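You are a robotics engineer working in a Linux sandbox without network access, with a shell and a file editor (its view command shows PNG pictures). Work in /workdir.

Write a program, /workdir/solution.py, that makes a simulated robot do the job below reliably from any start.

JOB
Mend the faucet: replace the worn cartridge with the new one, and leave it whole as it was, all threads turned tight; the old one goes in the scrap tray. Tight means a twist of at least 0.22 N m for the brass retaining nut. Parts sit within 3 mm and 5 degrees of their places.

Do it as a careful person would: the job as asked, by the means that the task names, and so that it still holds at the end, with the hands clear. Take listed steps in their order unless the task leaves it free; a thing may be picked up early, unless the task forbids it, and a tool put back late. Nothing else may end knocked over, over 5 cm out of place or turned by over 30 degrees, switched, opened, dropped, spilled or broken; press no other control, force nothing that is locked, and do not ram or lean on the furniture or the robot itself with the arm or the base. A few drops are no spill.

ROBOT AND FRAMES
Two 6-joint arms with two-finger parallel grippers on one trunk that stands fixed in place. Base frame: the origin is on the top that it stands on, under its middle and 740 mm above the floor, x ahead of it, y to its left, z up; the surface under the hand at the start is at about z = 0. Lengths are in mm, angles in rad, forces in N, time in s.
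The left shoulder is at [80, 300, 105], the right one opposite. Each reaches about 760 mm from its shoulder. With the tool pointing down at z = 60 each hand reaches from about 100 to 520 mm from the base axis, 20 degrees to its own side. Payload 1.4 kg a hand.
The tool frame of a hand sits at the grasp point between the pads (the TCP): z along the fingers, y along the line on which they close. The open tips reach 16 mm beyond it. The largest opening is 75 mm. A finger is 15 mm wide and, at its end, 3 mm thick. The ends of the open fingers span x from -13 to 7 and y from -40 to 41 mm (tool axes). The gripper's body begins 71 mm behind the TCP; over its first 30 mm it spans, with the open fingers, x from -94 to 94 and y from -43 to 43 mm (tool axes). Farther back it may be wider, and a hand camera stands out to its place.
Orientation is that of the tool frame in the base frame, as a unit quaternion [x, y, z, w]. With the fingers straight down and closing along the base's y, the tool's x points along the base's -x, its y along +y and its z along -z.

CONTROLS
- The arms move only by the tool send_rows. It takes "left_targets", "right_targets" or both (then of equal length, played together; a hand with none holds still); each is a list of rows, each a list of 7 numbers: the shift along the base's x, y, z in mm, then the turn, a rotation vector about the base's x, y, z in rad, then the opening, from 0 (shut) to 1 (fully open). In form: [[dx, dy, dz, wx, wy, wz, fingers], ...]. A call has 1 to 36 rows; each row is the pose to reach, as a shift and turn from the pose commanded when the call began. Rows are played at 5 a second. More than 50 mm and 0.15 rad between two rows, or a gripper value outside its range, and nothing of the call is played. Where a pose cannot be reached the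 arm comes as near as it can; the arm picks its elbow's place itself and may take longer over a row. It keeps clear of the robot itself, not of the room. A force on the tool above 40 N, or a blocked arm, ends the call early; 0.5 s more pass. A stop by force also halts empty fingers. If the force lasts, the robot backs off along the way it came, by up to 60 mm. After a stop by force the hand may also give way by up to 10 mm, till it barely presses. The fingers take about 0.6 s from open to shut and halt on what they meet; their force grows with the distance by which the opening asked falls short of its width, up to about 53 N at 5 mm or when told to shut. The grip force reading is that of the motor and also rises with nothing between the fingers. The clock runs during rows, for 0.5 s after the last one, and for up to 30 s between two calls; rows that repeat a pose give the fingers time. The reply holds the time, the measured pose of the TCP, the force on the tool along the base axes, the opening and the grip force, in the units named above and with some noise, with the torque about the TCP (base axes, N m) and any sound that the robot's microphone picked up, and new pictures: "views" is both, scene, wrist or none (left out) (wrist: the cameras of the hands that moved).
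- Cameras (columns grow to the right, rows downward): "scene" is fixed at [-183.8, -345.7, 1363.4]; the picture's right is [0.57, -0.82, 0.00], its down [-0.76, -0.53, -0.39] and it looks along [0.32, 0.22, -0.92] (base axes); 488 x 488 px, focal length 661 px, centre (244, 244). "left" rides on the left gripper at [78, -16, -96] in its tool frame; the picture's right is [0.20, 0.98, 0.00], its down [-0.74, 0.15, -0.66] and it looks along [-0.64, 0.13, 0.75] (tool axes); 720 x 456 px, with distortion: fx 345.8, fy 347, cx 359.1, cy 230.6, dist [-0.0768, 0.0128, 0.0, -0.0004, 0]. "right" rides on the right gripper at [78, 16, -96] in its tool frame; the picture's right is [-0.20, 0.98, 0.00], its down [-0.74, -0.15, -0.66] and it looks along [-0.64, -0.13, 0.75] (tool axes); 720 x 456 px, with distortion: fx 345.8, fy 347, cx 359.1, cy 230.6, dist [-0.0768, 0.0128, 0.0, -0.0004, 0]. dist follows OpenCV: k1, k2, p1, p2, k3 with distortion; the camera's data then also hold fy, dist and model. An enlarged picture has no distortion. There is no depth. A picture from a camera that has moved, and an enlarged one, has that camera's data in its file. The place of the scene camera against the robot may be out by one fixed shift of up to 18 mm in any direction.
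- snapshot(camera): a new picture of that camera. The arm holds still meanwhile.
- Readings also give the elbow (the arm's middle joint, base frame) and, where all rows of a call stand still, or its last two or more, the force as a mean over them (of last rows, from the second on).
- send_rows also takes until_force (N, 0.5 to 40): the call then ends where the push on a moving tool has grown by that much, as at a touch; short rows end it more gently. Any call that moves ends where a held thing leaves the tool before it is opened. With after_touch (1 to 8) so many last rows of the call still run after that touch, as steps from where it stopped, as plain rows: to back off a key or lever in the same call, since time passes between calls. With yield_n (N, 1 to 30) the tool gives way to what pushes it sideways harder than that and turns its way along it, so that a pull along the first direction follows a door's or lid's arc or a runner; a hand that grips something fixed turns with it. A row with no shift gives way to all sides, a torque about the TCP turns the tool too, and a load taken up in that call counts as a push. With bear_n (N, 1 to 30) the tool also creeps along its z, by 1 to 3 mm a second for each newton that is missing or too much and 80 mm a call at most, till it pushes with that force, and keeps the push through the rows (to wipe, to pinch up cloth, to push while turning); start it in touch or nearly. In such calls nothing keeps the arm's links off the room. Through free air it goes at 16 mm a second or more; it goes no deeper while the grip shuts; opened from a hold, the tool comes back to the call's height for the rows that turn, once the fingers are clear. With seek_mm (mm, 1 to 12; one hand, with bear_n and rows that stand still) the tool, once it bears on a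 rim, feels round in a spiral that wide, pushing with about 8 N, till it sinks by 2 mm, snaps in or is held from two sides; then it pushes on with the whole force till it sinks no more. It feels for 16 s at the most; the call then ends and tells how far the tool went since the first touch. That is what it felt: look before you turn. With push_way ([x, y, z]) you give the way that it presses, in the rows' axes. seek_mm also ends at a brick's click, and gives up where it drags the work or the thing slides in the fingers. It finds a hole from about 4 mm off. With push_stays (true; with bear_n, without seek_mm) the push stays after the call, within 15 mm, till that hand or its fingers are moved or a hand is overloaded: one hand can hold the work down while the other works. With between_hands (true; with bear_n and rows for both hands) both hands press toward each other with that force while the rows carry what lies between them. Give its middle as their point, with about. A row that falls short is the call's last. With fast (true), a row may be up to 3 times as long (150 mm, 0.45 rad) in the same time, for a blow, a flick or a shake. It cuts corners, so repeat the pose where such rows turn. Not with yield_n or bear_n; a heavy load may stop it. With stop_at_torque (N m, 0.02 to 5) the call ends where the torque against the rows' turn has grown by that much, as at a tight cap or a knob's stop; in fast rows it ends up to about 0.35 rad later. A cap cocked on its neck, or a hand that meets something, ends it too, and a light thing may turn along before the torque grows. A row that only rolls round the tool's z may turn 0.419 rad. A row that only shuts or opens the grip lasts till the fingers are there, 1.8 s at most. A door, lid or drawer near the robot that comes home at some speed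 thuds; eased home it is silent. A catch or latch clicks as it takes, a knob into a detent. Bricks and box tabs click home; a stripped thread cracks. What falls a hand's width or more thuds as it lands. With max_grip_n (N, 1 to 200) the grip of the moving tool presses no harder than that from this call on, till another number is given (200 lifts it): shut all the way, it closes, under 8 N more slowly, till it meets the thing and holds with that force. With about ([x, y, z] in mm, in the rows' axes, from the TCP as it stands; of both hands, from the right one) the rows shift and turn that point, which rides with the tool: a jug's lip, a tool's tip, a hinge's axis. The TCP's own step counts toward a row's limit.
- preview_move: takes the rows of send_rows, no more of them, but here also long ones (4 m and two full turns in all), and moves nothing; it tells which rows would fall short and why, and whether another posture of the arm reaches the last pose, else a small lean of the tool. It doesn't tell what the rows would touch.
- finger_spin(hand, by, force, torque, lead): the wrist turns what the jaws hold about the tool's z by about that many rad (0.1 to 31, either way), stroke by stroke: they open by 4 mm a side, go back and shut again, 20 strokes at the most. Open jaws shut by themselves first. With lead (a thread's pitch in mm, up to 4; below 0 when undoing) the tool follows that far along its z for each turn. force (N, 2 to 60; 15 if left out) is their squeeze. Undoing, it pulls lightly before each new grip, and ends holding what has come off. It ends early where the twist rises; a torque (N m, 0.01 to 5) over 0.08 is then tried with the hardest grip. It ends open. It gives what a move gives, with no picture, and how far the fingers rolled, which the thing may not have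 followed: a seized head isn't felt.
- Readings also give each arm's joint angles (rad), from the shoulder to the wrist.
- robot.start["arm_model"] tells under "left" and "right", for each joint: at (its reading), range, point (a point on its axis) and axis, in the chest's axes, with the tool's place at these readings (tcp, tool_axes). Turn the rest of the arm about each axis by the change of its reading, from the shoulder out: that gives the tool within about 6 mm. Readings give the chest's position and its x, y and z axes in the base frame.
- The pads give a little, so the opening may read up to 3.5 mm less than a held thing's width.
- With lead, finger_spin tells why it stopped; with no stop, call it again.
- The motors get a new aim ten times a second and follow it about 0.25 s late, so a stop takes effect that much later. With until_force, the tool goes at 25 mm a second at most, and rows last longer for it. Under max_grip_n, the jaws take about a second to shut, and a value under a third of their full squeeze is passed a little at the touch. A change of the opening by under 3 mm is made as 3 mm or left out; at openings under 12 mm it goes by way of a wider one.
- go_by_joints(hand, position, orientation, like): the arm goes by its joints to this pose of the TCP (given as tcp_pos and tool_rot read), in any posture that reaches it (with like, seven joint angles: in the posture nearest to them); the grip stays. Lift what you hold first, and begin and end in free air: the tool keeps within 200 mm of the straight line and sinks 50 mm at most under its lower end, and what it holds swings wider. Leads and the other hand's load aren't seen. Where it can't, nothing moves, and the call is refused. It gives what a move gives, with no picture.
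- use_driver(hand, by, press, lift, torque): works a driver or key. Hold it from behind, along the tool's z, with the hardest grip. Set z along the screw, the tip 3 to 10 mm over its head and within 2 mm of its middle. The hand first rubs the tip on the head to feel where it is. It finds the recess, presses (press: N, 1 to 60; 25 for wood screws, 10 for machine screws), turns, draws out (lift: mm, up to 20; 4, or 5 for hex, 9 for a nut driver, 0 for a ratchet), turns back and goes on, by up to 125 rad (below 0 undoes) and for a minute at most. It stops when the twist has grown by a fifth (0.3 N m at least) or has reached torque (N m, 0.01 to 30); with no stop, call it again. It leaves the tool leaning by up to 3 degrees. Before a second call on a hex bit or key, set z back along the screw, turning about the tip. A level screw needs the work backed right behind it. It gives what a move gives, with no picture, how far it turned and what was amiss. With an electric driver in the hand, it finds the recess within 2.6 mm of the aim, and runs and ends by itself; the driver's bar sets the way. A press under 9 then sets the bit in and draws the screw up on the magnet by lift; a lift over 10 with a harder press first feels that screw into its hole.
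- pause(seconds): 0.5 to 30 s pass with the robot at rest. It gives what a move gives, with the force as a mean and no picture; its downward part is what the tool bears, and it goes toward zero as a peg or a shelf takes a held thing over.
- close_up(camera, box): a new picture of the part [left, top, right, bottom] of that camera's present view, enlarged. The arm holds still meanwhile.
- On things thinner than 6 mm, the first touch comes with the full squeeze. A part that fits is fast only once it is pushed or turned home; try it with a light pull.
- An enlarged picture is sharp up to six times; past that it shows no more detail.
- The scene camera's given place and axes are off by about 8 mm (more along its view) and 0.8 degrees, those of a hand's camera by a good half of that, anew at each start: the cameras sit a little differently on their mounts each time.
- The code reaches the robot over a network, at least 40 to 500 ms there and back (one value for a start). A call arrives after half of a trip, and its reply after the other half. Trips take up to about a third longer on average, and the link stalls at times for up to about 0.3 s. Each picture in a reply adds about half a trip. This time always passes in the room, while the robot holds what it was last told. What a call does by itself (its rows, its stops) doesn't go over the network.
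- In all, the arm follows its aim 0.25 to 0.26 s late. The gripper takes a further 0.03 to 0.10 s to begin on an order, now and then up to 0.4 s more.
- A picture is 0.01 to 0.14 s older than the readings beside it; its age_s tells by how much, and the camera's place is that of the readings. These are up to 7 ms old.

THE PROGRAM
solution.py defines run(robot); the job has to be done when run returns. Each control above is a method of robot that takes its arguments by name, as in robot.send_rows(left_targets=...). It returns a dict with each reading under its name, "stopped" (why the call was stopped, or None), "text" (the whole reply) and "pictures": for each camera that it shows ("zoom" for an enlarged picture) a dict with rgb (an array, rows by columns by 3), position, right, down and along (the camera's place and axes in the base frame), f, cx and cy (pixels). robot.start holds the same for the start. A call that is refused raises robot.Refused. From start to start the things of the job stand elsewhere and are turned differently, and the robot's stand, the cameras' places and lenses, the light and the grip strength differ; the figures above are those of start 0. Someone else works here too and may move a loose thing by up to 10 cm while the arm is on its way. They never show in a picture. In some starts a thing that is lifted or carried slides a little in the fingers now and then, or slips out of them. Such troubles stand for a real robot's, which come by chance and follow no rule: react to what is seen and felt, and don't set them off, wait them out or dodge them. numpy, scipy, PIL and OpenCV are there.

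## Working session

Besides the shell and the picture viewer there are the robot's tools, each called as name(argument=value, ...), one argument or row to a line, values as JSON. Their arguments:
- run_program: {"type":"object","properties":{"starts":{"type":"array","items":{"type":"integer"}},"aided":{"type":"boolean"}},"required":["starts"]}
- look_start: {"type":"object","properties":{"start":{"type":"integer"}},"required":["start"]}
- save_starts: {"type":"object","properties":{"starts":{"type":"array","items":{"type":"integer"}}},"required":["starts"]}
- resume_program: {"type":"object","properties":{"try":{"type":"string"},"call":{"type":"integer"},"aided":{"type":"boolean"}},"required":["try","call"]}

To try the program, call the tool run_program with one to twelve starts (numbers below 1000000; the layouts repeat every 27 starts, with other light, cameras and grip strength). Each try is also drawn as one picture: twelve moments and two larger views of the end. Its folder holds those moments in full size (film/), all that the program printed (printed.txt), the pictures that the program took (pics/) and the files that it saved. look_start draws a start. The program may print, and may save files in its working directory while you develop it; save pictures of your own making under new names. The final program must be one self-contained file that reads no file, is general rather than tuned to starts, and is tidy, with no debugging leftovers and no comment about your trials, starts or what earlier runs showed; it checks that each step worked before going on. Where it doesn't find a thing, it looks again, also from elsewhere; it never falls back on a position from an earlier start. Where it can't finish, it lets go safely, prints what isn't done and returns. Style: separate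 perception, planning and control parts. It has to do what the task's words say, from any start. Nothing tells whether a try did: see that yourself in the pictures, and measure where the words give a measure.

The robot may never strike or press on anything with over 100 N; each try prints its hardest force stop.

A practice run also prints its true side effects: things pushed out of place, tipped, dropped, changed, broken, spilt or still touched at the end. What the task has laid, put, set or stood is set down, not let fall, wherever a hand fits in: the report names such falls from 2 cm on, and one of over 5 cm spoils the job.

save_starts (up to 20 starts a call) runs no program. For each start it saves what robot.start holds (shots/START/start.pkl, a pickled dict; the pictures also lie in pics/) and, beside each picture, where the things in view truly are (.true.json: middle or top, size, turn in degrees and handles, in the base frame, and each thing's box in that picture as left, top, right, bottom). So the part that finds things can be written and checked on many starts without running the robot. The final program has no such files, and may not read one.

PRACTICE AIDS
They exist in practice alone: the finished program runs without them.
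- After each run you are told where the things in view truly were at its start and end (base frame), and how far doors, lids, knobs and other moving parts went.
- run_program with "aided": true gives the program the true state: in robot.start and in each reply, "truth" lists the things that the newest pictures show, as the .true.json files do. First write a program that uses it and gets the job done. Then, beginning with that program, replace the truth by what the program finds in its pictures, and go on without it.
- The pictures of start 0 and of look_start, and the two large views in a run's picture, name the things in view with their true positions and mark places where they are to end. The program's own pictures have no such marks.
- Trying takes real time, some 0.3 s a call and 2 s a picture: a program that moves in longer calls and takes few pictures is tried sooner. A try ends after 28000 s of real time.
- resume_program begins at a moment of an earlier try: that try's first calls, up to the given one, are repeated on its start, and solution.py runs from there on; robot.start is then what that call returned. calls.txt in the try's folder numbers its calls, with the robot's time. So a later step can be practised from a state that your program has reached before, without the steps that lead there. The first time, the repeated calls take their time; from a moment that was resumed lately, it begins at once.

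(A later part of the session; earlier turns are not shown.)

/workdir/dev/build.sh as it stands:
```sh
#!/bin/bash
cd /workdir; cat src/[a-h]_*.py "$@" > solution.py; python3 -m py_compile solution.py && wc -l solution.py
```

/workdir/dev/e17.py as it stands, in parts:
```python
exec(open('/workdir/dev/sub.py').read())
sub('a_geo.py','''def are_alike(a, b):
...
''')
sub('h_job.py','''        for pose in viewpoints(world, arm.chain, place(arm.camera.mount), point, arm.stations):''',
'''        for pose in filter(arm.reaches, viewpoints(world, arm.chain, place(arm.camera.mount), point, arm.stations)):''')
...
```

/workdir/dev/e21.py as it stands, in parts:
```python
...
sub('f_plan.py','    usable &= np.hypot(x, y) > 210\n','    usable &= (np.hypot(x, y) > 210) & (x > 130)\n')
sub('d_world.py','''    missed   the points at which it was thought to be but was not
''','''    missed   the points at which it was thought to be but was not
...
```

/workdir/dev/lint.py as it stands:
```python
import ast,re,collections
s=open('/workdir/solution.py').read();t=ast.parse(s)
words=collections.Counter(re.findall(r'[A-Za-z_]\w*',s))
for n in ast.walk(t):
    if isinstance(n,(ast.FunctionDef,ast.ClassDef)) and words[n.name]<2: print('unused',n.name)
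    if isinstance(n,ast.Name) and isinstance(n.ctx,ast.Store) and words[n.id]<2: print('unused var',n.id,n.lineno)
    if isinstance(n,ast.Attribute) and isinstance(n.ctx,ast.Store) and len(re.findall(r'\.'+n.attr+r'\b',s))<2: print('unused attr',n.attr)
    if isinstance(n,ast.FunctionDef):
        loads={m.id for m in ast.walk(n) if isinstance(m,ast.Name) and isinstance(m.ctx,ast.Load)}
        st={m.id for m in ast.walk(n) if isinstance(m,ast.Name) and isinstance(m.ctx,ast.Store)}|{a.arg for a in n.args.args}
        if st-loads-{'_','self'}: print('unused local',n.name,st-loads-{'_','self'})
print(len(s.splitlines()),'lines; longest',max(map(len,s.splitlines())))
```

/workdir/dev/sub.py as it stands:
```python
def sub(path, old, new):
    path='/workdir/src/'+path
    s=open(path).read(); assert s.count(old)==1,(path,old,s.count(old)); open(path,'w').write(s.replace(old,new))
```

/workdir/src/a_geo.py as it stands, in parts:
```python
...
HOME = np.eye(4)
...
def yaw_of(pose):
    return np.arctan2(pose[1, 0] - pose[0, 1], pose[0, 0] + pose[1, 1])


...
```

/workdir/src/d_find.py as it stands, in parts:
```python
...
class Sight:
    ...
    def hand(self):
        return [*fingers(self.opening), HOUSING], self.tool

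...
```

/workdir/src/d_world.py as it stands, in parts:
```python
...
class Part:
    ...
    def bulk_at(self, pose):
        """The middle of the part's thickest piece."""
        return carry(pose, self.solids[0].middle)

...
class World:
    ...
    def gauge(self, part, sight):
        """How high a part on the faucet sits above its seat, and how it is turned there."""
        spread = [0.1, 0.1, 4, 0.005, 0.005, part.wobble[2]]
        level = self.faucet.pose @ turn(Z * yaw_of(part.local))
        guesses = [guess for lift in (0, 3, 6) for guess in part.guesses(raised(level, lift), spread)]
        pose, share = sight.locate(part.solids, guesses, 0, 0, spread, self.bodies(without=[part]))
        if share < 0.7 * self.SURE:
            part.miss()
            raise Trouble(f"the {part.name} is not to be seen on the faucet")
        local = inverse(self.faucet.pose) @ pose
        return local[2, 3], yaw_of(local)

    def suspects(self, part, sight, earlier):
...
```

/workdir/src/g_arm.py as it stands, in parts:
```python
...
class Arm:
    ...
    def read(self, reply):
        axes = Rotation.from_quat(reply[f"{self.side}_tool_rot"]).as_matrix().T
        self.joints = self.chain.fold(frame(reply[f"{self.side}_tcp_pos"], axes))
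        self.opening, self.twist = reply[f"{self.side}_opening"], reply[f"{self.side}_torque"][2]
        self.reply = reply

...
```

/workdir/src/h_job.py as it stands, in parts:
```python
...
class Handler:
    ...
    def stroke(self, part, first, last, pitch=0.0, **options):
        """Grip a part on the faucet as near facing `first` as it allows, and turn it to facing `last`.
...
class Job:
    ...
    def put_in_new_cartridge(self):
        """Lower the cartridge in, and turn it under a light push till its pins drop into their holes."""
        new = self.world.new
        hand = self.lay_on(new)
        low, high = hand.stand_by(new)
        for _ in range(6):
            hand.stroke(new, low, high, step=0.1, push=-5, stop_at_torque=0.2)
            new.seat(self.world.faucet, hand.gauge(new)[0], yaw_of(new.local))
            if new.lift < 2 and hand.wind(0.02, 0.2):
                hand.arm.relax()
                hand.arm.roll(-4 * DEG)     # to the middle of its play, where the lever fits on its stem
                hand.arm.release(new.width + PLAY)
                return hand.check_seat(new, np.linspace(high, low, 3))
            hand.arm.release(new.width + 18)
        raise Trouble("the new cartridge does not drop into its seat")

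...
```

```bash
cd /workdir; cat > /tmp/e.py <<'EOF'
exec(open('/workdir/dev/sub.py').read())
sub('d_world.py', '''        spread = [0.1, 0.1, 4, 0.005, 0.005, part.wobble[2]]
''', '''        aside, lean = part.slack
        spread = [aside, aside, 4, lean, lean, part.wobble[2]]
''')
sub('d_world.py', '''        return local[2, 3], yaw_of(local)
''', '''        return part.bulk_at(local)[2] - part.bulk_at(HOME)[2], yaw_of(local)
''')
sub('h_job.py', '''        for _ in range(6):
            hand.stroke(new''', '''        for _ in range(8):
            hand.stroke(new''')
EOF
python3 /tmp/e.py; cat src/c_models.py; cat dev/seat2.py; cat dev/dbg.py; cat dev/cfg.json
```

```text
# The faucet and its parts, each in the frame of the whole faucet: the origin is on the
# table under the body, the spout points along -x and the lever along -y.

def rod(a, b, radius, spacing=3.0):
    axis = np.subtract(b, a)
    length = np.linalg.norm(axis)
    return Lathe([(0, 0), (radius, 0), (radius, length), (0, length)],
                 shift(a) @ turn(turn_between(Z, axis)), spacing)


def spot(x, y, z, radius):
    return Lathe([(0, -0.4), (radius, -0.4), (radius, 0, True), (0, 0)], shift([x, y, z]), 1.0)


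def arc(centre, radii, first, last, count=10):
    angles = np.linspace(first, last, count) * DEG
    return [tuple(np.add(centre, np.multiply(radii, (np.cos(a), np.sin(a))))) for a in angles]


SLAB = Block.prism(rectangle(240, 180, middle=(-70, 40)), 0.5, 30, spacing=4.0)
BODY = Lathe([(0, 30), (31.15, 30), (31.15, 35, True), (24.4, 40.1, True), (24.4, 115.5, True), (21.4, 115, True),
              (21.35, 120.9, True), (19.3, 121.5, True), (19.5, 111), (17.5, 110), (17.5, 81), (0, 81)])
SPOUT = rod((-22, 0, 53.8), (-160, 0, 115.1), 10.6)
NOZZLE = Block([(x, y, z) for x in (-190, -160) for y in (-11, 11) for z in (85, 127)])
FAUCET = [SLAB, BODY, SPOUT]
TRAY = [Block.prism(rectangle(width, length, middle=np.multiply(side, middle)), 0, 30)
        for width, length, middle in ((4, 150, (53, 0)), (110, 4, (0, 73))) for side in (1, -1)]
POLE = rod((0, 0, 0), (0, 0, 500), 38)          # the robot's own post
PEDESTAL = rod((0, 0, 0), (0, 0, 150), 64)      # the foot of an arm

CARTRIDGE = [Lathe([(0, 81), (16, 81), (17.4, 84.2, True), (17.4, 112.1, True), (12, 113.4, True),
                    (11.75, 132.8, True), (10.9, 134.1, True), (0, 134.1)], spacing=1.5),
             rod(Z * 134.1, Z * 155.4, 5.6)]

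HEXAGON = [18.5 * heading(a)[:2] for a in np.arange(30, 360, 60) * DEG]
NUT = [Lathe([(12.4, 111, True), (18.2, 111), (19.1, 111.8, True), (19.2, 121.3, True), (12.5, 121.3)], spacing=1.5),
       Block.prism(HEXAGON, 121.3, 133.25, spacing=1.5), spot(0, 0, 133.35, 12.4)]

DOME = [Lathe([(22.6, 115, True), (24.9, 115, True), *arc((13.8, 129.5), (11.1, 13.15), 0, 90, 30),
               (8.4, 142.65, True), (8.4, 140), (21, 131.2, True)], spacing=1.5)]

ARM_SECTION = [(8.1, 162.7), (5, 165.95), (-5, 165.95), (-8.1, 162.7), (-5, 157.5), (5, 157.5)]
LEVER_ARM = Block.between(*([(x, y, z) for x, z in ARM_SECTION] for y in (-14, -85)), spacing=3.0)
LEVER = [Lathe([(0, 144), (16.2, 144, True), (18, 145.8, True), (18, 162.75, True), (14.9, 167, True), (0, 167)],
               spacing=1.5), LEVER_ARM, spot(-5, 0, 167, 2.9), spot(5, 0, 167, 2.9)]

HOUSING = Block.prism(rectangle(120, 120, middle=(-32, 0)), -101, -71)     # the gripper's body, in the tool frame


def fingers(opening):
    """Both fingers in the tool frame."""
    corners = np.array([(6.5, 0, 15), (6.3, 3.4, 15.1), (6.8, 7.8, -11.6), (7.1, 22.9, -48.4), (-6.7, 0.3, 14.9),
                        (-56, 2.9, -41.5), (9.8, 3.8, -62), (-6.7, 3.4, 14.9), (-66, 24, -62), (8, 25, -62),
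                        (-66, 4, -62), (-28, 7.8, -11.6), (8, 1.5, -11.6), (-29, 1.5, -11.6)])
    solids = []
    for side in (1, -1):
        c = (corners + Y * opening / 2) * (1, side, 1)
        solids.append(Block(c[[0, 1, 2, 4, 7, 11, 12, 13]], [c[[1, 2]], c[[0, 4]], c[[0, 6]]], spacing=1.5))
        solids.append(Block(c[[2, 3, 5, 6, 8, 9, 10, 11, 12, 13]], [c[[2, 3]], c[[4, 5]]], spacing=1.5))
    return solids
import sys
exec(open('/workdir/dev/off.py').read())
def load_run(run):
    S=pickle.load(open(f'/workdir/runs/{run}/seat.pkl','rb'));job=Job(FakeRobot(start(int(run.split('start')[1]))));w=job.world
    for a,s in zip(job.arms,S['arms']): a.chain.offsets=s['offsets'];vars(a.camera).update(s['cam'])
    vars(w.faucet).update(S['faucet'])
    for p in w.parts: p.carrier=None
    w.new.seat(w.faucet,2)
    def sights():
        for n,side,z,half,blue,brass,p,q in S['out']:
            if 68<half<80 and blue>.03 and brass<.035:
                s=Sight(job.arms[side].camera,picture(p),22.7 if z<155 else 50.7 if z<180 else 40.7);s.pictures.append(View(picture(q)))
                w.new.seat(w.faucet,2)
                if w.see_faucet(s): yield n,z,s
    return job,sights()
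def tight(w,s):
    part=w.new;spread=[0.1,0.1,4,0.005,0.005,0.002]
    pose,share=s.locate(part.solids,[raised(w.faucet.pose,l) for l in(0,3,6)],0,0,spread,w.bodies(without=[part]))
    return inverse(w.faucet.pose)@pose,share
def loose(w,s,spread=[.7,.7,4,0.05,0.05,0.002]):
    part=w.new
    pose,share=s.locate(part.solids,[raised(w.faucet.pose,l) for l in(0,3,6)],0,0,spread,w.bodies(without=[part]))
    return inverse(w.faucet.pose)@pose,share
def show(L): m=carry(L,Z*116)-Z*116;return "xy %5.1f %5.1f z %4.1f tilt %5.1f %5.1f"%(*m,*(L[:2,2]/DEG))
if __name__=='__main__':
  for run in sys.argv[1:]:
    job,sights=load_run(run);w=job.world;print(run)
    for n,z,s in sights:
        a,b=tight(w,s),loose(w,s)
        print(f"  {n} z{z:.0f} tight {a[0][2,3]:4.1f} {a[1]:.2f} | loose {show(b[0])} {b[1]:.2f}",flush=True)


# ---- development logging -------------------------------------------------
import pickle, json, os, time, builtins, traceback
D = dict(n=0, t=0.0, truth=None, fits=[], calls=[], job=None)
LOGF = open("log.txt", "w")
CFG = json.load(open("/workdir/dev/cfg.json"))
def fmt(v, n=1): return "[" + " ".join(f"{x:.{n}f}" for x in np.ravel(v)) + "]"
def print(*a): LOGF.write(f"{D['n']} t={D['t']:.0f} " + " ".join(map(str, a)) + "\n"); LOGF.flush()
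def dfmt(a, b): return fmt(difference(a, b) * [1, 1, 1, 57.3, 57.3, 57.3])
class Spy:
    def __init__(s, r): s.r, s.start, s.Refused = r, r.start, r.Refused
    def __getattr__(s, name):
        def call(**k):
            r = getattr(s.r, name)(**k); D["n"] += 1; D["t"] = r.get("t", D["t"])
            if r.get("truth"): D["truth"] = r["truth"]
            for p in r.get("pictures", {}).values(): p["n"] = D["n"]
            odd = [l for l in r["text"].split("\n") if not l.startswith(("left_", "right_", "chest", "t:")) and "joints allow" not in l]
            if odd and name not in ("snapshot", "close_up") and "every row" not in r["text"]: print("    !", name, " | ".join(odd)[:300])
            D["calls"].append((D["n"], name, {a: b for a, b in r.items() if a not in ("pictures", "text")}))
            return r
        return call
def wrapm(cls, name, after):
    f = getattr(cls, name)
    def g(s, *a, **k):
        out = f(s, *a, **k); after(s, out, *a, **k); return out
    setattr(cls, name, g)
wrapm(View, "__init__", lambda s, o, p: vars(s).update(n=p.get("n", 0), raw=p))
def sname(solids):
    return "+".join(n for n in ("FAUCET", "CARTRIDGE", "NUT", "DOME", "LEVER") if globals()[n][0] in solids)
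def after_locate(s, out, solids, guesses, reach, depth, spread, others=(), tries=3):
    D["last"] = out
    D["fits"].append(dict(solids=sname(solids), guesses=guesses[:30], reach=reach, depth=depth, spread=spread, others=[(sname(a), b) for a, b in others],
                          views=[(v.n, v.pose) for v in s.views], tool=s.tool, opening=s.opening, out=out, truth=D["truth"], side=int(s.camera.chain.base[1] > 0)))
    if reach != 48 and tuple(spread[:3]) not in ((15, 15, 15), (8, 8, 8)):
        m = shift(Z * 130 if SLAB in solids else middle_of(solids))
        print("      fit", sname(solids), "r%d" % reach, "%.2f" % out[1], dfmt(out[0] @ m, guesses[len(guesses) // 2 if reach == 36 else 0] @ m))
wrapm(Sight, "locate", after_locate)
TN = {"lever": "faucet lever", "dome": "chrome dome", "nut": "brass retaining nut"}
def truth(part):
    T = {t["name"]: t for t in D["truth"] or []}; t = T.get(TN.get(part.name, part.name))
    return t and f"T {t['centre']} yaw {t['yaw']} tilt {t['tilt']} z {t['foot_top_z']}"
wrapm(World, "see", lambda s, o, part, sight: print("    see", part.name, o, fmt(part.middle), "tilt %.0f" % (tilt_of(part.pose) / DEG), truth(part) or ""))
wrapm(World, "gauge", lambda s, o, part, sight: print("    gauge", part.name, "lift %.1f yaw %.1f" % (o[0], o[1] / DEG), truth(part) or ""))
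wrapm(Arm, "settle", lambda s, o, pose: print("    settle", dfmt(s.pose, s.chain.within_reach(pose, s.pivot)), "sag", fmt(s.sag * 1e3)))
wrapm(Arm, "slide", lambda s, o, pose, step=6, push=0: print("    slide z=%.1f" % pose[2, 3], "push", push, dfmt(s.pose, s.chain.within_reach(pose, s.pivot)), "f", fmt(s.reply[s.side + "_ft_force"], 0)))
wrapm(Arm, "travel", lambda s, o, pose: print("    travel", s.side, fmt(place(pose), 0), dfmt(s.pose, s.chain.within_reach(pose, s.pivot))))
wrapm(Arm, "shut", lambda s, o, w, leeway=2.5: print("    shut", w, s.opening, s.reply[s.side + "_gripper_force"]))
wrapm(Arm, "reaches", lambda s, o, pose: o or print("    BARRED", s.side, fmt(place(pose), 0), fmt(pose[:3, 2], 2)))
wrapm(Arm, "roll", lambda s, o, a: print("    roll %.3f" % a, "twist", s.twist, "j6 %.3f" % s.joints[5]))
wrapm(Handler, "stroke", lambda s, o, part, *a, **k: print("    stroke", o, "lift %.1f" % part.lift, "twist", s.arm.twist, "open", s.arm.opening, dfmt(s.arm.pose, turning_pose(part, a[1]))))
wrapm(Handler, "press_home", lambda s, o, part: print("    pressed f", fmt(s.arm.reply[s.arm.side + "_ft_force"], 0), "lift", fmt((inverse(s.world.faucet.pose) @ part.pose @ shift(Z * 140))[:3, 3] - Z * 140)))
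wrapm(Handler, "meet_faucet", lambda s, o: print("  offsets", fmt(s.arm.chain.offsets / DEG), fmt(place(s.world.faucet.steady))))
def before(cls, name, text):
    f = getattr(cls, name)
    def g(s, *a, **k):
        print(" ", name, text(s, *a, **k)); return f(s, *a, **k)
    setattr(cls, name, g)
def lean_of(grip): return np.arccos(np.clip(-grip.tool[2, 2], -1, 1)) / DEG
before(Handler, "pick", lambda s, part, grip: f"{s.arm.side} {part.name} lean {lean_of(grip):.0f}{" ROUGH" * bool(grip.leeway > 3)} at {fmt(part.middle, 0)} tilt {tilt_of(part.pose) / DEG:.0f}")
before(Handler, "lift_off", lambda s, part: "take " + part.name)
before(Handler, "take_over", lambda s, part, giver: part.name)
before(Handler, "set_down", lambda s, part, goal: f"{part.name} {fmt(carry(goal, part.solids[0].middle), 0)}")
before(Handler, "line_up", lambda s, part, yaw, lift, tol, nudge: f"{part.name} {lift} nudge {fmt(nudge)}")
before(Handler, "search", lambda s, part: s.arm.side + " " + part.name)
wrapm(World, "suspects", lambda s, o, part, *a: print("    suspects", *[fmt(p, 0) for p in o], truth(part) or ""))
wrapm(World, "identify", lambda s, o, part, sights, point: print("    identify", [g.pictures[0].n for g in sights], fmt(point, 0), "%.2f" % o[1], "" if o[0] is None else fmt(carry(o[0], middle_of(part.solids)), 0) + " tilt %.0f" % (tilt_of(o[0]) / DEG), truth(part) or ""))
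wrapm(World, "novelty", lambda s, o, *a: print("    novelty %.2f" % o))
wrapm(Handler, "look_for_tray", lambda s, o: print("    tray", fmt(place(s.world.tray), 0), fmt(o, 0), [t["centre"] for t in D["truth"] or [] if "tray" in t["name"]]))
_play = Arm.play
def play(s, aims, stride=46, **k):
    job = D["job"]; part = next((p for p in job.world.parts if p.carrier is s), None)
    if D["drops"] and s.held_width and part and s.pose[2, 3] > 150 and part.middle[2] > 130 and not all(a.held_width for a in job.arms) and D["rng"].random() < CFG.get("chance", 0.1) \
            and not (job.world.is_on_faucet(part.bulk) and part.middle[2] < 175):
        D["drops"] -= 1; toss = D["rng"].random() < CFG.get("toss", 0) and not isinstance(part, Cartridge); drops, D["drops"] = D["drops"], 0
        if toss:
            spot = carry(free_places(job.world, s.chain, part, part.rest)[0], part.solids[0].middle) * (1, 1, 0); out = s.chain.outward(spot)
            s.travel(hand_pose(s.chain.base + 290 * heading(out * 0.5) + 215 * Z, out * 0.5, D["rng"].uniform(75, 112) * DEG))
        else: _play(s, aims[:D["rng"].integers(1, len(aims) + 1)], stride, **k)
        D["drops"] = drops; print("  TESTDROP", part.name, "toss" * toss, fmt(place(s.pose), 0))
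        s.held_width, s.fingers = 0.0, 1.0; _play(s, [s.aim] * 4); s.fingers = 0.0; _play(s, [s.aim])
        raise Dropped("a part was let slip")
    return _play(s, aims, stride, **k)
Arm.play = play
ARMF = ("aim", "aim_known", "sag", "fingers", "held_width", "pivot", "retired")
def dump_state(job, index):
    w = job.world
    if w.table.taken is None: return
    who = [w.faucet, w.table, *job.arms, None]
    if not os.path.exists("stations.pkl"):
        pickle.dump([[(g.pictures[0].raw, g.opening) for g in a.stations] for a in job.arms], open("stations.pkl", "wb"))
    S = dict(index=index, arms=[dict({k: getattr(a, k) for k in ARMF}, offsets=a.chain.offsets, cam={k: v for k, v in vars(a.camera).items() if k != "chain"}) for a in job.arms],
             faucet={k: v for k, v in vars(w.faucet).items() if k != "chains"}, taken=w.table.taken, tray=w.tray, parts=[(who.index(p.carrier), p.local) for p in w.parts],
             start={k: v for k, v in D["start"].items() if k in ("arm_model", "chest position", "chest axes")})
    pickle.dump(S, open(f"state_{D['n']}.pkl", "wb"))
def load_state(robot, path):
    S = pickle.load(open(path, "rb")); stations = pickle.load(open(os.path.dirname(path) + "/stations.pkl", "rb"))
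    robot.start = dict(pickle.load(open("/workdir/shots/0/start.pkl", "rb")), **S["start"]); D["start"] = robot.start
    job = Job(robot); w = job.world; reply = robot.r.start if "left_tcp_pos" in robot.r.start else robot.pause(seconds=0.5)
    for a, s, st in zip(job.arms, S["arms"], stations):
        a.chain.offsets = s.pop("offsets"); vars(a.camera).update(s.pop("cam")); vars(a).update(s); a.read(reply)
        a.stations = [Sight(a.camera, p, o) for p, o in st]
    vars(w.faucet).update(S["faucet"]); w.table.taken, w.tray = S["taken"], S["tray"]
    for p, (i, l) in zip(w.parts, S["parts"]): p.carrier, p.local = [w.faucet, w.table, *job.arms, None][i], l
    return job, S["index"]
_run, _Job = run, Job
def run(robot):
    global Job
    robot = Spy(robot); D["start"] = robot.start; t0 = time.time(); first = 0
    if "arm_model" in robot.start and robot.start.get("t", 0) < 1:
        job = _Job(robot); pickle.dump({k: v for k, v in robot.start.items() if k != "pictures"}, open("start.pkl", "wb"))
    else:
        D["n"] = int(CFG["state"].split("_")[-1][:-4]); job, first = load_state(robot, CFG["state"])
    D["rng"] = np.random.default_rng(int(1e6 * abs(job.arms[0].joints.sum())) + CFG.get("seed", 0))
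    D["drops"] = CFG.get("drops", 0) * (D["rng"].random() < CFG.get("share", 1))
    D["job"] = job; steps = job.steps()[first:CFG.get("last", 99)]; job.steps = lambda: list(steps); att = job.attempt; done = []
    def attempt(step):
        def logged():
            dump_state(job, first + len(done))
            try: return step()
            except Trouble: raise
            except Exception: print("BUG", traceback.format_exc()); raise
        att(logged); done.append(1)
    job.attempt = attempt; Job = lambda robot: job
    try: _run(robot)
    except Exception: print(traceback.format_exc())
    if len(done) < len(steps):
        with suppress(Exception):
            robot.snapshot(camera="scene"); robot.close_up(camera="scene", box=[150, 150, 488, 488])
    pickle.dump({k: D[k] for k in ("fits", "calls")}, open("log.pkl", "wb"))
    L = open("log.txt").read()
    builtins.print(f"{len(done)}/{len(steps)} troubles {L.count('Trouble:')} tests {L.count('TESTDROP')} bugs {L.count('BUG')} t={D['t']:.0f} real {time.time() - t0:.0f}")
{}
```

```bash
cd /workdir; bash dev/build.sh && python3 dev/lint.py; echo '{"last":7}' > dev/cfg.json; bash dev/build.sh dev/dbg.py; python3 -c "import ast;ast.parse(open('solution.py').read())" && echo ok
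```

```text
2222 solution.py
unused run
unused local edges {'eye'}
2222 lines; longest 120
2354 solution.py
ok
```

run_program(
  starts=[131,123,130],
  aided=true,
)

```text
start 131: the program ran to its end; ended at 673 s after 421 calls; force stops 0; side effects: none; picture: runs/048_start131/film.png
truly, at the start (base frame, mm): old kitchen faucet middle [227.0, -51.0, 64.0], turned -132.0 degrees; new cartridge middle [247.0, -396.0, 38.0], turned 161.0 degrees; chrome dome middle [148.0, -78.0, 129.0], turned -132.0 degrees; faucet lever middle [123.0, -55.0, 155.0], turned -132.0 degrees; faucet scrap top [354.0, 206.0, 4.0], turned -124.0 degrees; scrap tray middle [354.0, 206.0, 15.0], turned -124.0 degrees; spare part board middle [290.0, -351.0, 8.0], turned -112.0 degrees; leaflet middle [501.0, -130.0, 133.0], turned -91.0 degrees; work light cord middle [769.0, -486.0, 52.0]
truly, at the end (base frame, mm): old kitchen faucet middle [227.0, -51.0, 64.0], turned -132.0 degrees; new cartridge middle [148.0, -77.0, 117.0], turned -131.0 degrees; brass retaining nut middle [148.0, -78.0, 122.0], turned -95.0 degrees; chrome dome middle [213.0, -489.0, 14.0], turned 118.0 degrees; faucet lever middle [324.0, -206.0, 9.0], turned 133.0 degrees; worn cartridge middle [349.0, 202.0, 42.0], turned -78.0 degrees; faucet scrap top [354.0, 206.0, 4.0], turned -124.0 degrees; spare part board middle [290.0, -351.0, 8.0], turned -112.0 degrees; scrap tray middle [354.0, 206.0, 15.0], turned -124.0 degrees; leaflet middle [501.0, -130.0, 133.0], turned -91.0 degrees
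7/7 troubles 1 tests 0 bugs 0 t=673 real 1430

start 123: the program ran to its end; ended at 709 s after 413 calls; force stops 0; side effects: none; picture: runs/048_start123/film.png
truly, at the start (base frame, mm): old kitchen faucet middle [254.0, 35.0, 64.0], turned -67.0 degrees; new cartridge middle [254.0, -331.0, 17.0], turned -104.0 degrees; chrome dome middle [245.0, -48.0, 129.0], turned -67.0 degrees; faucet lever middle [215.0, -61.0, 155.0], turned -67.0 degrees; faucet scrap top [292.0, 292.0, 4.0], turned -115.0 degrees; scrap tray middle [292.0, 292.0, 15.0], turned -115.0 degrees; spare part board middle [292.0, -224.0, 8.0], turned -117.0 degrees; leaflet middle [540.0, 138.0, 133.0], turned -92.0 degrees; work light cord middle [819.0, -286.0, 52.0]
truly, at the end (base frame, mm): old kitchen faucet middle [254.0, 35.0, 64.0], turned -67.0 degrees; new cartridge middle [245.0, -48.0, 117.0], turned -65.0 degrees; brass retaining nut middle [245.0, -48.0, 122.0], turned -167.0 degrees; chrome dome middle [340.0, -128.0, 14.0], turned -91.0 degrees; faucet lever middle [333.0, -358.0, 9.0], turned -134.0 degrees; worn cartridge middle [289.0, 283.0, 42.0], turned -10.0 degrees; faucet scrap top [292.0, 292.0, 4.0], turned -115.0 degrees; scrap tray middle [292.0, 292.0, 15.0], turned -115.0 degrees; spare part board middle [292.0, -224.0, 8.0], turned -117.0 degrees; leaflet middle [540.0, 138.0, 133.0], turned -92.0 degrees
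7/7 troubles 0 tests 0 bugs 0 t=709 real 1502

start 130: the program ran to its end; ended at 633 s after 353 calls; force stops 0; side effects: none; picture: runs/048_start130/film.png
truly, at the start (base frame, mm): old kitchen faucet middle [208.0, 65.0, 64.0], turned -49.0 degrees; new cartridge middle [321.0, -239.0, 38.0], turned -116.0 degrees; chrome dome middle [225.0, -16.0, 129.0], turned -49.0 degrees; faucet lever middle [200.0, -38.0, 155.0], turned -49.0 degrees; faucet scrap top [329.0, 415.0, 4.0], turned -75.0 degrees; scrap tray middle [329.0, 415.0, 15.0], turned -75.0 degrees; spare part board middle [266.0, -153.0, 8.0], turned -90.0 degrees; leaflet middle [554.0, 115.0, 133.0], turned -89.0 degrees; work light plug middle [701.0, -344.0, -126.0], turned 90.0 degrees; work light cord middle [819.0, -236.0, 52.0]
truly, at the end (base frame, mm): old kitchen faucet middle [208.0, 65.0, 64.0], turned -49.0 degrees; new cartridge middle [225.0, -16.0, 117.0], turned -47.0 degrees; brass retaining nut middle [225.0, -16.0, 122.0], turned 17.0 degrees; chrome dome middle [262.0, -405.0, 14.0], turned -131.0 degrees; faucet lever middle [287.0, -325.0, 9.0], turned -117.0 degrees; worn cartridge middle [331.0, 412.0, 42.0], turned 43.0 degrees; faucet scrap top [329.0, 415.0, 4.0], turned -75.0 degrees; scrap tray middle [329.0, 415.0, 15.0], turned -75.0 degrees; spare part board middle [266.0, -153.0, 8.0], turned -90.0 degrees; leaflet middle [554.0, 115.0, 133.0], turned -89.0 degrees
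7/7 troubles 0 tests 0 bugs 0 t=633 real 1329
```

```bash
cd /workdir; cp bak/solution_043.py solution.py; for s in 131 123 130; do echo == $s; awk '/Done: take the worn/,/Done: put the new/' runs/048_start$s/log.txt | grep -E "gauge|stroke|roll|Trouble|Done" | cut -c1-170; grep Trouble runs/048_start$s/log.txt; done
```

```text
== 131
205 t=348 Done: take the worn cartridge out.
233 t=384     gauge new cartridge lift 3.3 yaw -150.1 T [147.0, -77.0, 120.0] yaw -121.0 tilt 4 z [79.0, 161.0]
240 t=395     stroke True lift 3.3 twist 0.03 open 22.4 [0.5 1.0 1.5 0.3 0.6 165.0]
242 t=395     gauge new cartridge lift 2.6 yaw -146.8 T [147.0, -77.0, 120.0] yaw -120.0 tilt 3 z [80.0, 161.0]
248 t=412     stroke False lift 2.6 twist -0.03 open 22.6 [2.6 -0.9 2.7 -0.2 0.0 -0.5]
250 t=412     gauge new cartridge lift 3.0 yaw 62.4 T [149.0, -78.0, 120.0] yaw 87.0 tilt 2 z [80.0, 161.0]
255 t=423     stroke True lift 3.0 twist -0.01 open 22.6 [-2.5 -2.2 0.3 -1.1 0.9 -137.7]
257 t=423     gauge new cartridge lift 4.0 yaw 120.4 T [149.0, -77.0, 120.0] yaw 144.0 tilt 3 z [80.0, 161.0]
262 t=429     stroke True lift 4.0 twist 0.05 open 22.6 [1.1 1.3 -0.6 -0.2 0.4 164.8]
264 t=429     gauge new cartridge lift 3.6 yaw 122.3 T [149.0, -77.0, 120.0] yaw 140.0 tilt 2 z [80.0, 160.0]
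269 t=435     stroke True lift 3.6 twist 0.0 open 22.6 [1.3 1.0 0.7 0.1 0.4 175.0]
271 t=435     gauge new cartridge lift 3.9 yaw 132.4 T [149.0, -77.0, 120.0] yaw 145.0 tilt 3 z [80.0, 161.0]
276 t=441     stroke True lift 3.9 twist 0.03 open 22.6 [1.3 0.5 0.6 0.2 0.1 162.6]
278 t=441     gauge new cartridge lift 4.1 yaw 135.8 T [149.0, -77.0, 121.0] yaw 144.0 tilt 2 z [80.0, 161.0]
283 t=446     stroke True lift 4.1 twist -0.01 open 22.6 [1.7 0.1 0.5 -0.5 -0.0 164.5]
285 t=446     gauge new cartridge lift 3.7 yaw 137.4 T [149.0, -77.0, 120.0] yaw 141.0 tilt 2 z [80.0, 160.0]
290 t=453     stroke True lift 3.7 twist 0.01 open 22.7 [0.2 0.4 -0.0 0.1 0.2 176.5]
292 t=453     gauge new cartridge lift 4.5 yaw 149.1 T [149.0, -77.0, 121.0] yaw 148.0 tilt 3 z [80.0, 161.0]
294 t=455 Trouble: the new cartridge does not drop into its seat.
299 t=461     gauge new cartridge lift 5.1 yaw 149.1 T [149.0, -76.0, 120.0] yaw 148.0 tilt 3 z [80.0, 161.0]
306 t=475     stroke True lift 5.1 twist 0.0 open 22.6 [-0.6 0.2 -3.6 -1.1 -0.2 -116.4]
308 t=475     gauge new cartridge lift -0.1 yaw -127.9 T [148.0, -77.0, 117.0] yaw -130.0 tilt 1 z [77.0, 156.0]
309 t=476     roll 0.020 twist -0.07 j6 0.141
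310 t=477     roll 0.020 twist -0.21 j6 0.127
312 t=479     roll -0.070 twist 0.03 j6 0.177
319 t=488     gauge new cartridge lift 1.2 yaw -127.9 T [148.0, -78.0, 117.0] yaw -131.0 tilt 0 z [77.0, 156.0]
322 t=493     gauge new cartridge lift 0.3 yaw -127.9 T [148.0, -78.0, 117.0] yaw -131.0 tilt 0 z [77.0, 156.0]
325 t=498     gauge new cartridge lift 1.2 yaw -127.9 T [148.0, -78.0, 117.0] yaw -131.0 tilt 0 z [77.0, 156.0]
325 t=498 Done: put the new cartridge in.
294 t=455 Trouble: the new cartridge does not drop into its seat.
== 123
242 t=419 Done: take the worn cartridge out.
269 t=456     gauge new cartridge lift 4.8 yaw 30.1 T [246.0, -47.0, 120.0] yaw 141.0 tilt 1 z [81.0, 160.0]
276 t=473     stroke True lift 4.8 twist -0.04 open 22.4 [0.1 -0.2 -0.6 0.6 0.2 -53.0]
278 t=473     gauge new cartridge lift 0.3 yaw -173.3 T [245.0, -48.0, 117.0] yaw -67.0 tilt 0 z [77.0, 157.0]
279 t=475     roll 0.020 twist -0.03 j6 -0.784
280 t=476     roll 0.020 twist -0.06 j6 -0.802
281 t=477     roll 0.020 twist -0.01 j6 -0.825
282 t=478     roll 0.020 twist -0.04 j6 -0.846
283 t=479     roll 0.020 twist -0.26 j6 -0.846
285 t=481     roll -0.070 twist 0.06 j6 -0.794
292 t=488     gauge new cartridge lift 1.3 yaw -173.3 T [245.0, -48.0, 117.0] yaw -65.0 tilt 0 z [77.0, 156.0]
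295 t=494     gauge new cartridge lift 0.7 yaw -173.3 T [245.0, -48.0, 117.0] yaw -65.0 tilt 0 z [77.0, 156.0]
298 t=499     gauge new cartridge lift 0.9 yaw -173.3 T [245.0, -48.0, 117.0] yaw -65.0 tilt 0 z [77.0, 156.0]
298 t=499 Done: put the new cartridge in.
== 130
211 t=379 Done: take the worn cartridge out.
241 t=416     gauge new cartridge lift 3.5 yaw 89.9 T [224.0, -16.0, 120.0] yaw -79.0 tilt 1 z [81.0, 160.0]
248 t=429     stroke True lift 3.5 twist -0.06 open 22.7 [-0.1 2.1 -4.0 -1.7 -0.9 -167.0]
250 t=429     gauge new cartridge lift -0.2 yaw 123.7 T [225.0, -15.0, 117.0] yaw -47.0 tilt 1 z [77.0, 156.0]
251 t=431     roll 0.020 twist -0.03 j6 0.892
252 t=432     roll 0.020 twist -0.24 j6 0.878
254 t=434     roll -0.070 twist 0.07 j6 0.921
261 t=444     gauge new cartridge lift 1.0 yaw 123.7 T [225.0, -16.0, 117.0] yaw -47.0 tilt 0 z [77.0, 156.0]
264 t=449     gauge new cartridge lift 0.0 yaw 123.7 T [225.0, -16.0, 117.0] yaw -47.0 tilt 0 z [77.0, 156.0]
267 t=455     gauge new cartridge lift 0.6 yaw 123.7 T [225.0, -16.0, 117.0] yaw -47.0 tilt 0 z [77.0, 156.0]
267 t=455 Done: put the new cartridge in.
```

```bash
cd /workdir; cat src/a_geo.py | head -40; cat src/g_arm.py
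```

```text
"""Mend a faucet: swap its worn cartridge for the new one and put it together again.

The file has five parts: geometry, perception, planning, control and the job.
Poses are 4 x 4 matrices; lengths are in mm and angles in rad.
"""
import itertools
from contextlib import suppress

import cv2
import numpy as np
from scipy.spatial import ConvexHull
from scipy.spatial.transform import Rotation

# ============================================================================
# Geometry
# ============================================================================

X, Y, Z = np.eye(3)
DEG = np.pi / 180
HOME = np.eye(4)
ALL_ROUND = np.arange(0, 360, 15) * DEG


def unit(v):
    v = np.asarray(v, float)
    return v / np.maximum(np.linalg.norm(v, axis=-1, keepdims=True), 1e-12)


def wrap(angle, period=2 * np.pi):
    return (angle + period / 2) % period - period / 2


def heading(angle):
    return np.array([np.cos(angle), np.sin(angle), 0.0])


def bearing(v):
    return np.arctan2(v[1], v[0])




# ============================================================================
# Control
# ============================================================================

class Stopped(Trouble):
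    """The robot ended a move early."""


class Barred(Stopped):
    """The robot kept an arm from a pose, as it would meet itself or cannot reach so far."""


class Dropped(Trouble):
    """A held part left the fingers."""


class Arm:
    """One arm with its gripper and its camera.

    Its joints are soft and have friction, so each is aimed a little past where it is wanted.
    """

    FRICTION = np.array([4.8, 6, 9.5, 10, 7.5, 7.3]) * 1e-3     # rad by which a moving joint trails its aim,
    FRICTION_PER_MM = np.array([0, 0.021, 0, 0, 0, 0]) * 1e-3   # and more for each mm that the arm reaches out
    STIFFNESS = np.array([80, 80, 90, 10, 10, 8]) * 1e3     # N mm per rad
    SAG = np.array([0, 2.8, 2.8, 0, 0, 0]) * 1e-3               # rad by which a joint rests past its aim, as a rule

    def __init__(self, robot, side):
        self.robot, self.side, self.sense = robot, side, 1 if side == "left" else -1
        start = robot.start
        self.chain = Chain(start["arm_model"][side], frame(start["chest position"], start["chest axes"]))
        self.read(start)
        self.camera = HandCamera(self.chain, start["pictures"][side], self.pose)
        self.aim, self.aim_known, self.sag = self.joints, False, self.SAG
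        self.fingers, self.held_width, self.pivot = 1.0, 0.0, PAD
        self.heard, self.retired, self.stations = "", False, []

    def read(self, reply):
        axes = Rotation.from_quat(reply[f"{self.side}_tool_rot"]).as_matrix().T
        self.joints = self.chain.fold(frame(reply[f"{self.side}_tcp_pos"], axes))
        self.opening, self.twist = reply[f"{self.side}_opening"], reply[f"{self.side}_torque"][2]
        self.reply = reply

    @property
    def pose(self):
        return self.chain.pose_at(self.joints)

    def friction(self, pose):
        return self.FRICTION + self.FRICTION_PER_MM * np.linalg.norm((place(pose) - self.chain.base)[:2])

    def miss(self, pose):
        """The way from where the pivot is to where it would be at this pose."""
        return carry(pose, self.pivot) - carry(self.pose, self.pivot)

    def aims_between(self, first, last, stride, swing):
        """Aims from one to the other that lie no farther apart than a row may."""
        for count in range(1, 200):
            aims = np.linspace(first, last, count + 1)
            poses = [self.chain.unfold(aim)[2] for aim in aims]
            if all(np.all(gaps_between(a, b) <= (stride, swing)) for a, b in zip(poses, poses[1:])):
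                return list(aims[1:])
        raise Trouble("a move is out of reach")

    def aims_through(self, aims, stride, swing):
        aims = np.clip(aims, self.chain.limits[:, 0] + 0.004, self.chain.limits[:, 1] - 0.004)
        return [aim for a, b in zip([self.aim, *aims], aims) for aim in self.aims_between(a, b, stride, swing)]

    def rows_for(self, aims):
        origin = self.chain.unfold(self.aim)[2]
        return [[*difference(self.chain.unfold(aim)[2], origin).tolist(), self.fingers] for aim in aims]

    def reaches(self, pose):
        """Ask the robot whether this arm can travel to a pose without meeting its body or the other arm."""
        try:
            poses = [self.chain.within_reach(each, PAD) for each in route(self.chain, self.pose, pose)]
            rows = np.array(self.rows_for(self.aims_through([*map(self.chain.joints_for, poses)], 100, 0.4)))
        except Trouble:
            return False
        for before, vector in zip(rows[:, 3:6], rows[1:, 3:6]):
            if np.linalg.norm(vector - before) > np.pi:     # a long row turns the way that its vector runs
                vector -= 2 * np.pi * unit(vector)
        with suppress(self.robot.Refused):
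            return "would meet" not in self.robot.preview_move(**{f"{self.side}_targets": rows.tolist()})["text"]
        return True

    def play(self, aims, stride=46, **options):
        """Send joint aims as rows."""
        aims = self.aims_through(aims, stride, 0.42 if options.get("fast") else 0.14)
        for first in range(0, len(aims), 36):
            batch = aims[first:first + 36]
            self.read(self.robot.send_rows(**{f"{self.side}_targets": self.rows_for(batch)}, views="none", **options))
            self.heard += "".join(line for line in self.reply["text"].splitlines() if line.startswith("heard"))
            self.aim, self.retired = batch[-1], False
            stopped, barred = self.reply["stopped"], "out of reach" in self.reply["text"]
            if stopped or barred:
                self.aim, self.aim_known = self.joints, False
            if self.held_width and (self.opening < 4 or "left the tool" in str(stopped)):
                self.held_width = 0.0
                raise Dropped("a part slipped from the fingers")
            if stopped or barred:
                raise Stopped(stopped) if stopped else Barred("a pose is out of reach")

    def follow(self, poses, push=0.0, **options):
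        """Lead the tool through the poses, while it pushes upward with `push` newtons."""
        aims, last, lead = [], self.joints, None
        for pose in poses:
            joints = self.chain.joints_for(self.chain.within_reach(pose, self.pivot))
            give = push * self.chain.jacobian(joints, carry(pose, self.pivot))[2] / self.STIFFNESS
            lead = np.clip(give / 1.5e-3, -1, 1) if lead is None else lead
            lead, last = np.clip(lead + (joints - last) / 1.5e-3, -1, 1), joints
            aims.append(joints - self.sag + give + lead * self.friction(pose))
        self.play(aims + aims[-1:], **options)

    def slide(self, pose, step=6.0, push=0.0):
        """Move in a straight line, by `step` mm a row."""
        start = self.pose
        way, angle = gaps_between(pose, start)
        count = int(max(way / step, angle / 0.1)) + 1
        self.follow([blend(start, pose, (k + 1) / count) for k in range(count)], push)

    def settle(self, pose):
        """Come to rest right at a pose close by: a dying tremble takes the friction out."""
        joints = self.chain.joints_for(self.chain.within_reach(pose, self.pivot))
        way = np.where(joints > self.joints, 1, -1) * self.friction(pose)
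        self.play([joints - self.sag + size * way for size in np.repeat([1.6, -1.4, 1.2, -1, 0.8, -0.5, 0], 2)[:-1]])
        slope, miss = self.chain.jacobian(joints, carry(pose, self.pivot))[:3], self.miss(pose)
        if np.linalg.norm(miss) < 5:
            self.sag = np.clip(self.sag - 0.7 * np.linalg.pinv(slope) @ np.clip(miss, -3, 3), -0.008, 0.008)
        else:
            self.sag = (self.sag + self.SAG) / 2

    def rise(self):
        """Go up into the free air. Where the robot's own body is in the way, go outward first."""
        for out in (0, 12, 24, 36):
            pose = shift(out * (heading(self.chain.outward(place(self.pose))) + 0.5 * Z)) @ self.pose
            with suppress(Barred):
                return self.follow(way_up(self.chain, pose))
        raise Trouble("the arm does not get up")

    def travel(self, pose):
        """Go to a pose by way of the free air above everything."""
        if not self.aim_known:
            self.rise()
            self.renew_aim()
        self.sag = (self.sag + self.SAG) / 2
        self.follow(route(self.chain, self.pose, pose), stride=32 if self.held_width else 46)

    def renew_aim(self):
        """After a stop the robot's aim is only roughly known: give it one outright."""
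        aim = np.clip(self.aim, self.chain.limits[:, 0] + 0.05, self.chain.limits[:, 1] - 0.05)
        pose = self.chain.unfold(aim)[2]
        with suppress(self.robot.Refused):
            self.read(self.robot.go_by_joints(hand=self.side, position=place(pose).tolist(),
                                              orientation=Rotation.from_matrix(pose[:3, :3]).as_quat().tolist(),
                                              like=self.reply[f"{self.side}_joint angles"]))
            self.aim, self.aim_known = aim, True

    def retire(self):
        """Wait out of the other arm's way. A stop of that arm resets this one's aim too."""
        if not self.retired:
            self.travel(hand_pose(self.chain.base + 240 * heading(0.5 * self.sense) + TRAVEL_HEIGHT * Z,
                                  0.5 * self.sense))
            self.retired, self.aim_known = True, False

    def roll(self, angle):
        """Turn the wrist's aim by a small angle, counterclockwise seen from above. Returns whether it could."""
        aim = self.aim + np.eye(6)[5] * angle * self.chain.axes[5, 2]
        if abs(aim[5]) > self.chain.limits[5, 1]:
            return False
        self.play([aim])
        return True

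    def relax(self):
        self.play([self.joints - self.sag])

    def open_to(self, opening):
        """Set the opening that the next move goes to."""
        self.fingers, self.held_width, self.pivot = min(opening / 75, 1.0), 0.0, PAD

    def release(self, opening):
        self.relax()
        self.open_to(opening)
        self.play([self.aim])

    def back_off(self):
        """Open the fingers and draw them back along their length."""
        self.release(self.opening + PLAY)
        self.slide(self.pose @ shift(-90 * Z), step=12)

    def shut(self, width, leeway=2.5):
        """Shut the fingers. Returns whether they hold something of this width."""
        self.fingers = 0.0
        self.play([self.aim])
        self.held_width = self.opening if abs(self.opening - width) < leeway else 0.0
        return self.held_width > 0

    def look(self, point=None, radius=55):
        """Take a wide picture, and a close one round the point."""
        picture = self.robot.snapshot(camera=self.side)["pictures"][self.side]
        sight = Sight(self.camera, picture, self.opening, loaded=self.held_width > 0)
        self.joints, view = sight.joints, sight.views[0]
        if point is not None and sight.shows(point):
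            half = radius * view.pixels_per_mm(point)
            box = np.clip([view.project(point) - half, view.project(point) + half], 0, view.size)
            reply = self.robot.close_up(camera=self.side, box=box.ravel().tolist())
            sight.pictures.append(View(reply["pictures"]["zoom"]))
        return sight

    def scan(self):
        """Sights of all the table round the arm. The first ones are kept, and calibrate the camera."""
        if not self.stations:
            self.slide(hand_pose(self.chain.base + (270, 0, 170), 0), step=40)
        sights = []
        for azimuth, swivel in self.sense * np.array(STATIONS) * DEG:
            self.travel(overview_pose(self.chain, azimuth, 240, swivel))
            sights.append(self.look())
        if not self.stations:
            self.camera.calibrate(sights)
            self.stations = sights
        return sights

    def overview(self, point):
        """A sight of the table that shows the point clear of the fingers."""
        out = np.clip(np.linalg.norm((point - self.chain.base)[:2]) + 70, 220, 400)
        azimuth = self.chain.outward(point) + self.sense * 40 / out
        self.travel(overview_pose(self.chain, azimuth, out, self.sense * np.pi / 2))
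        return self.look()
```

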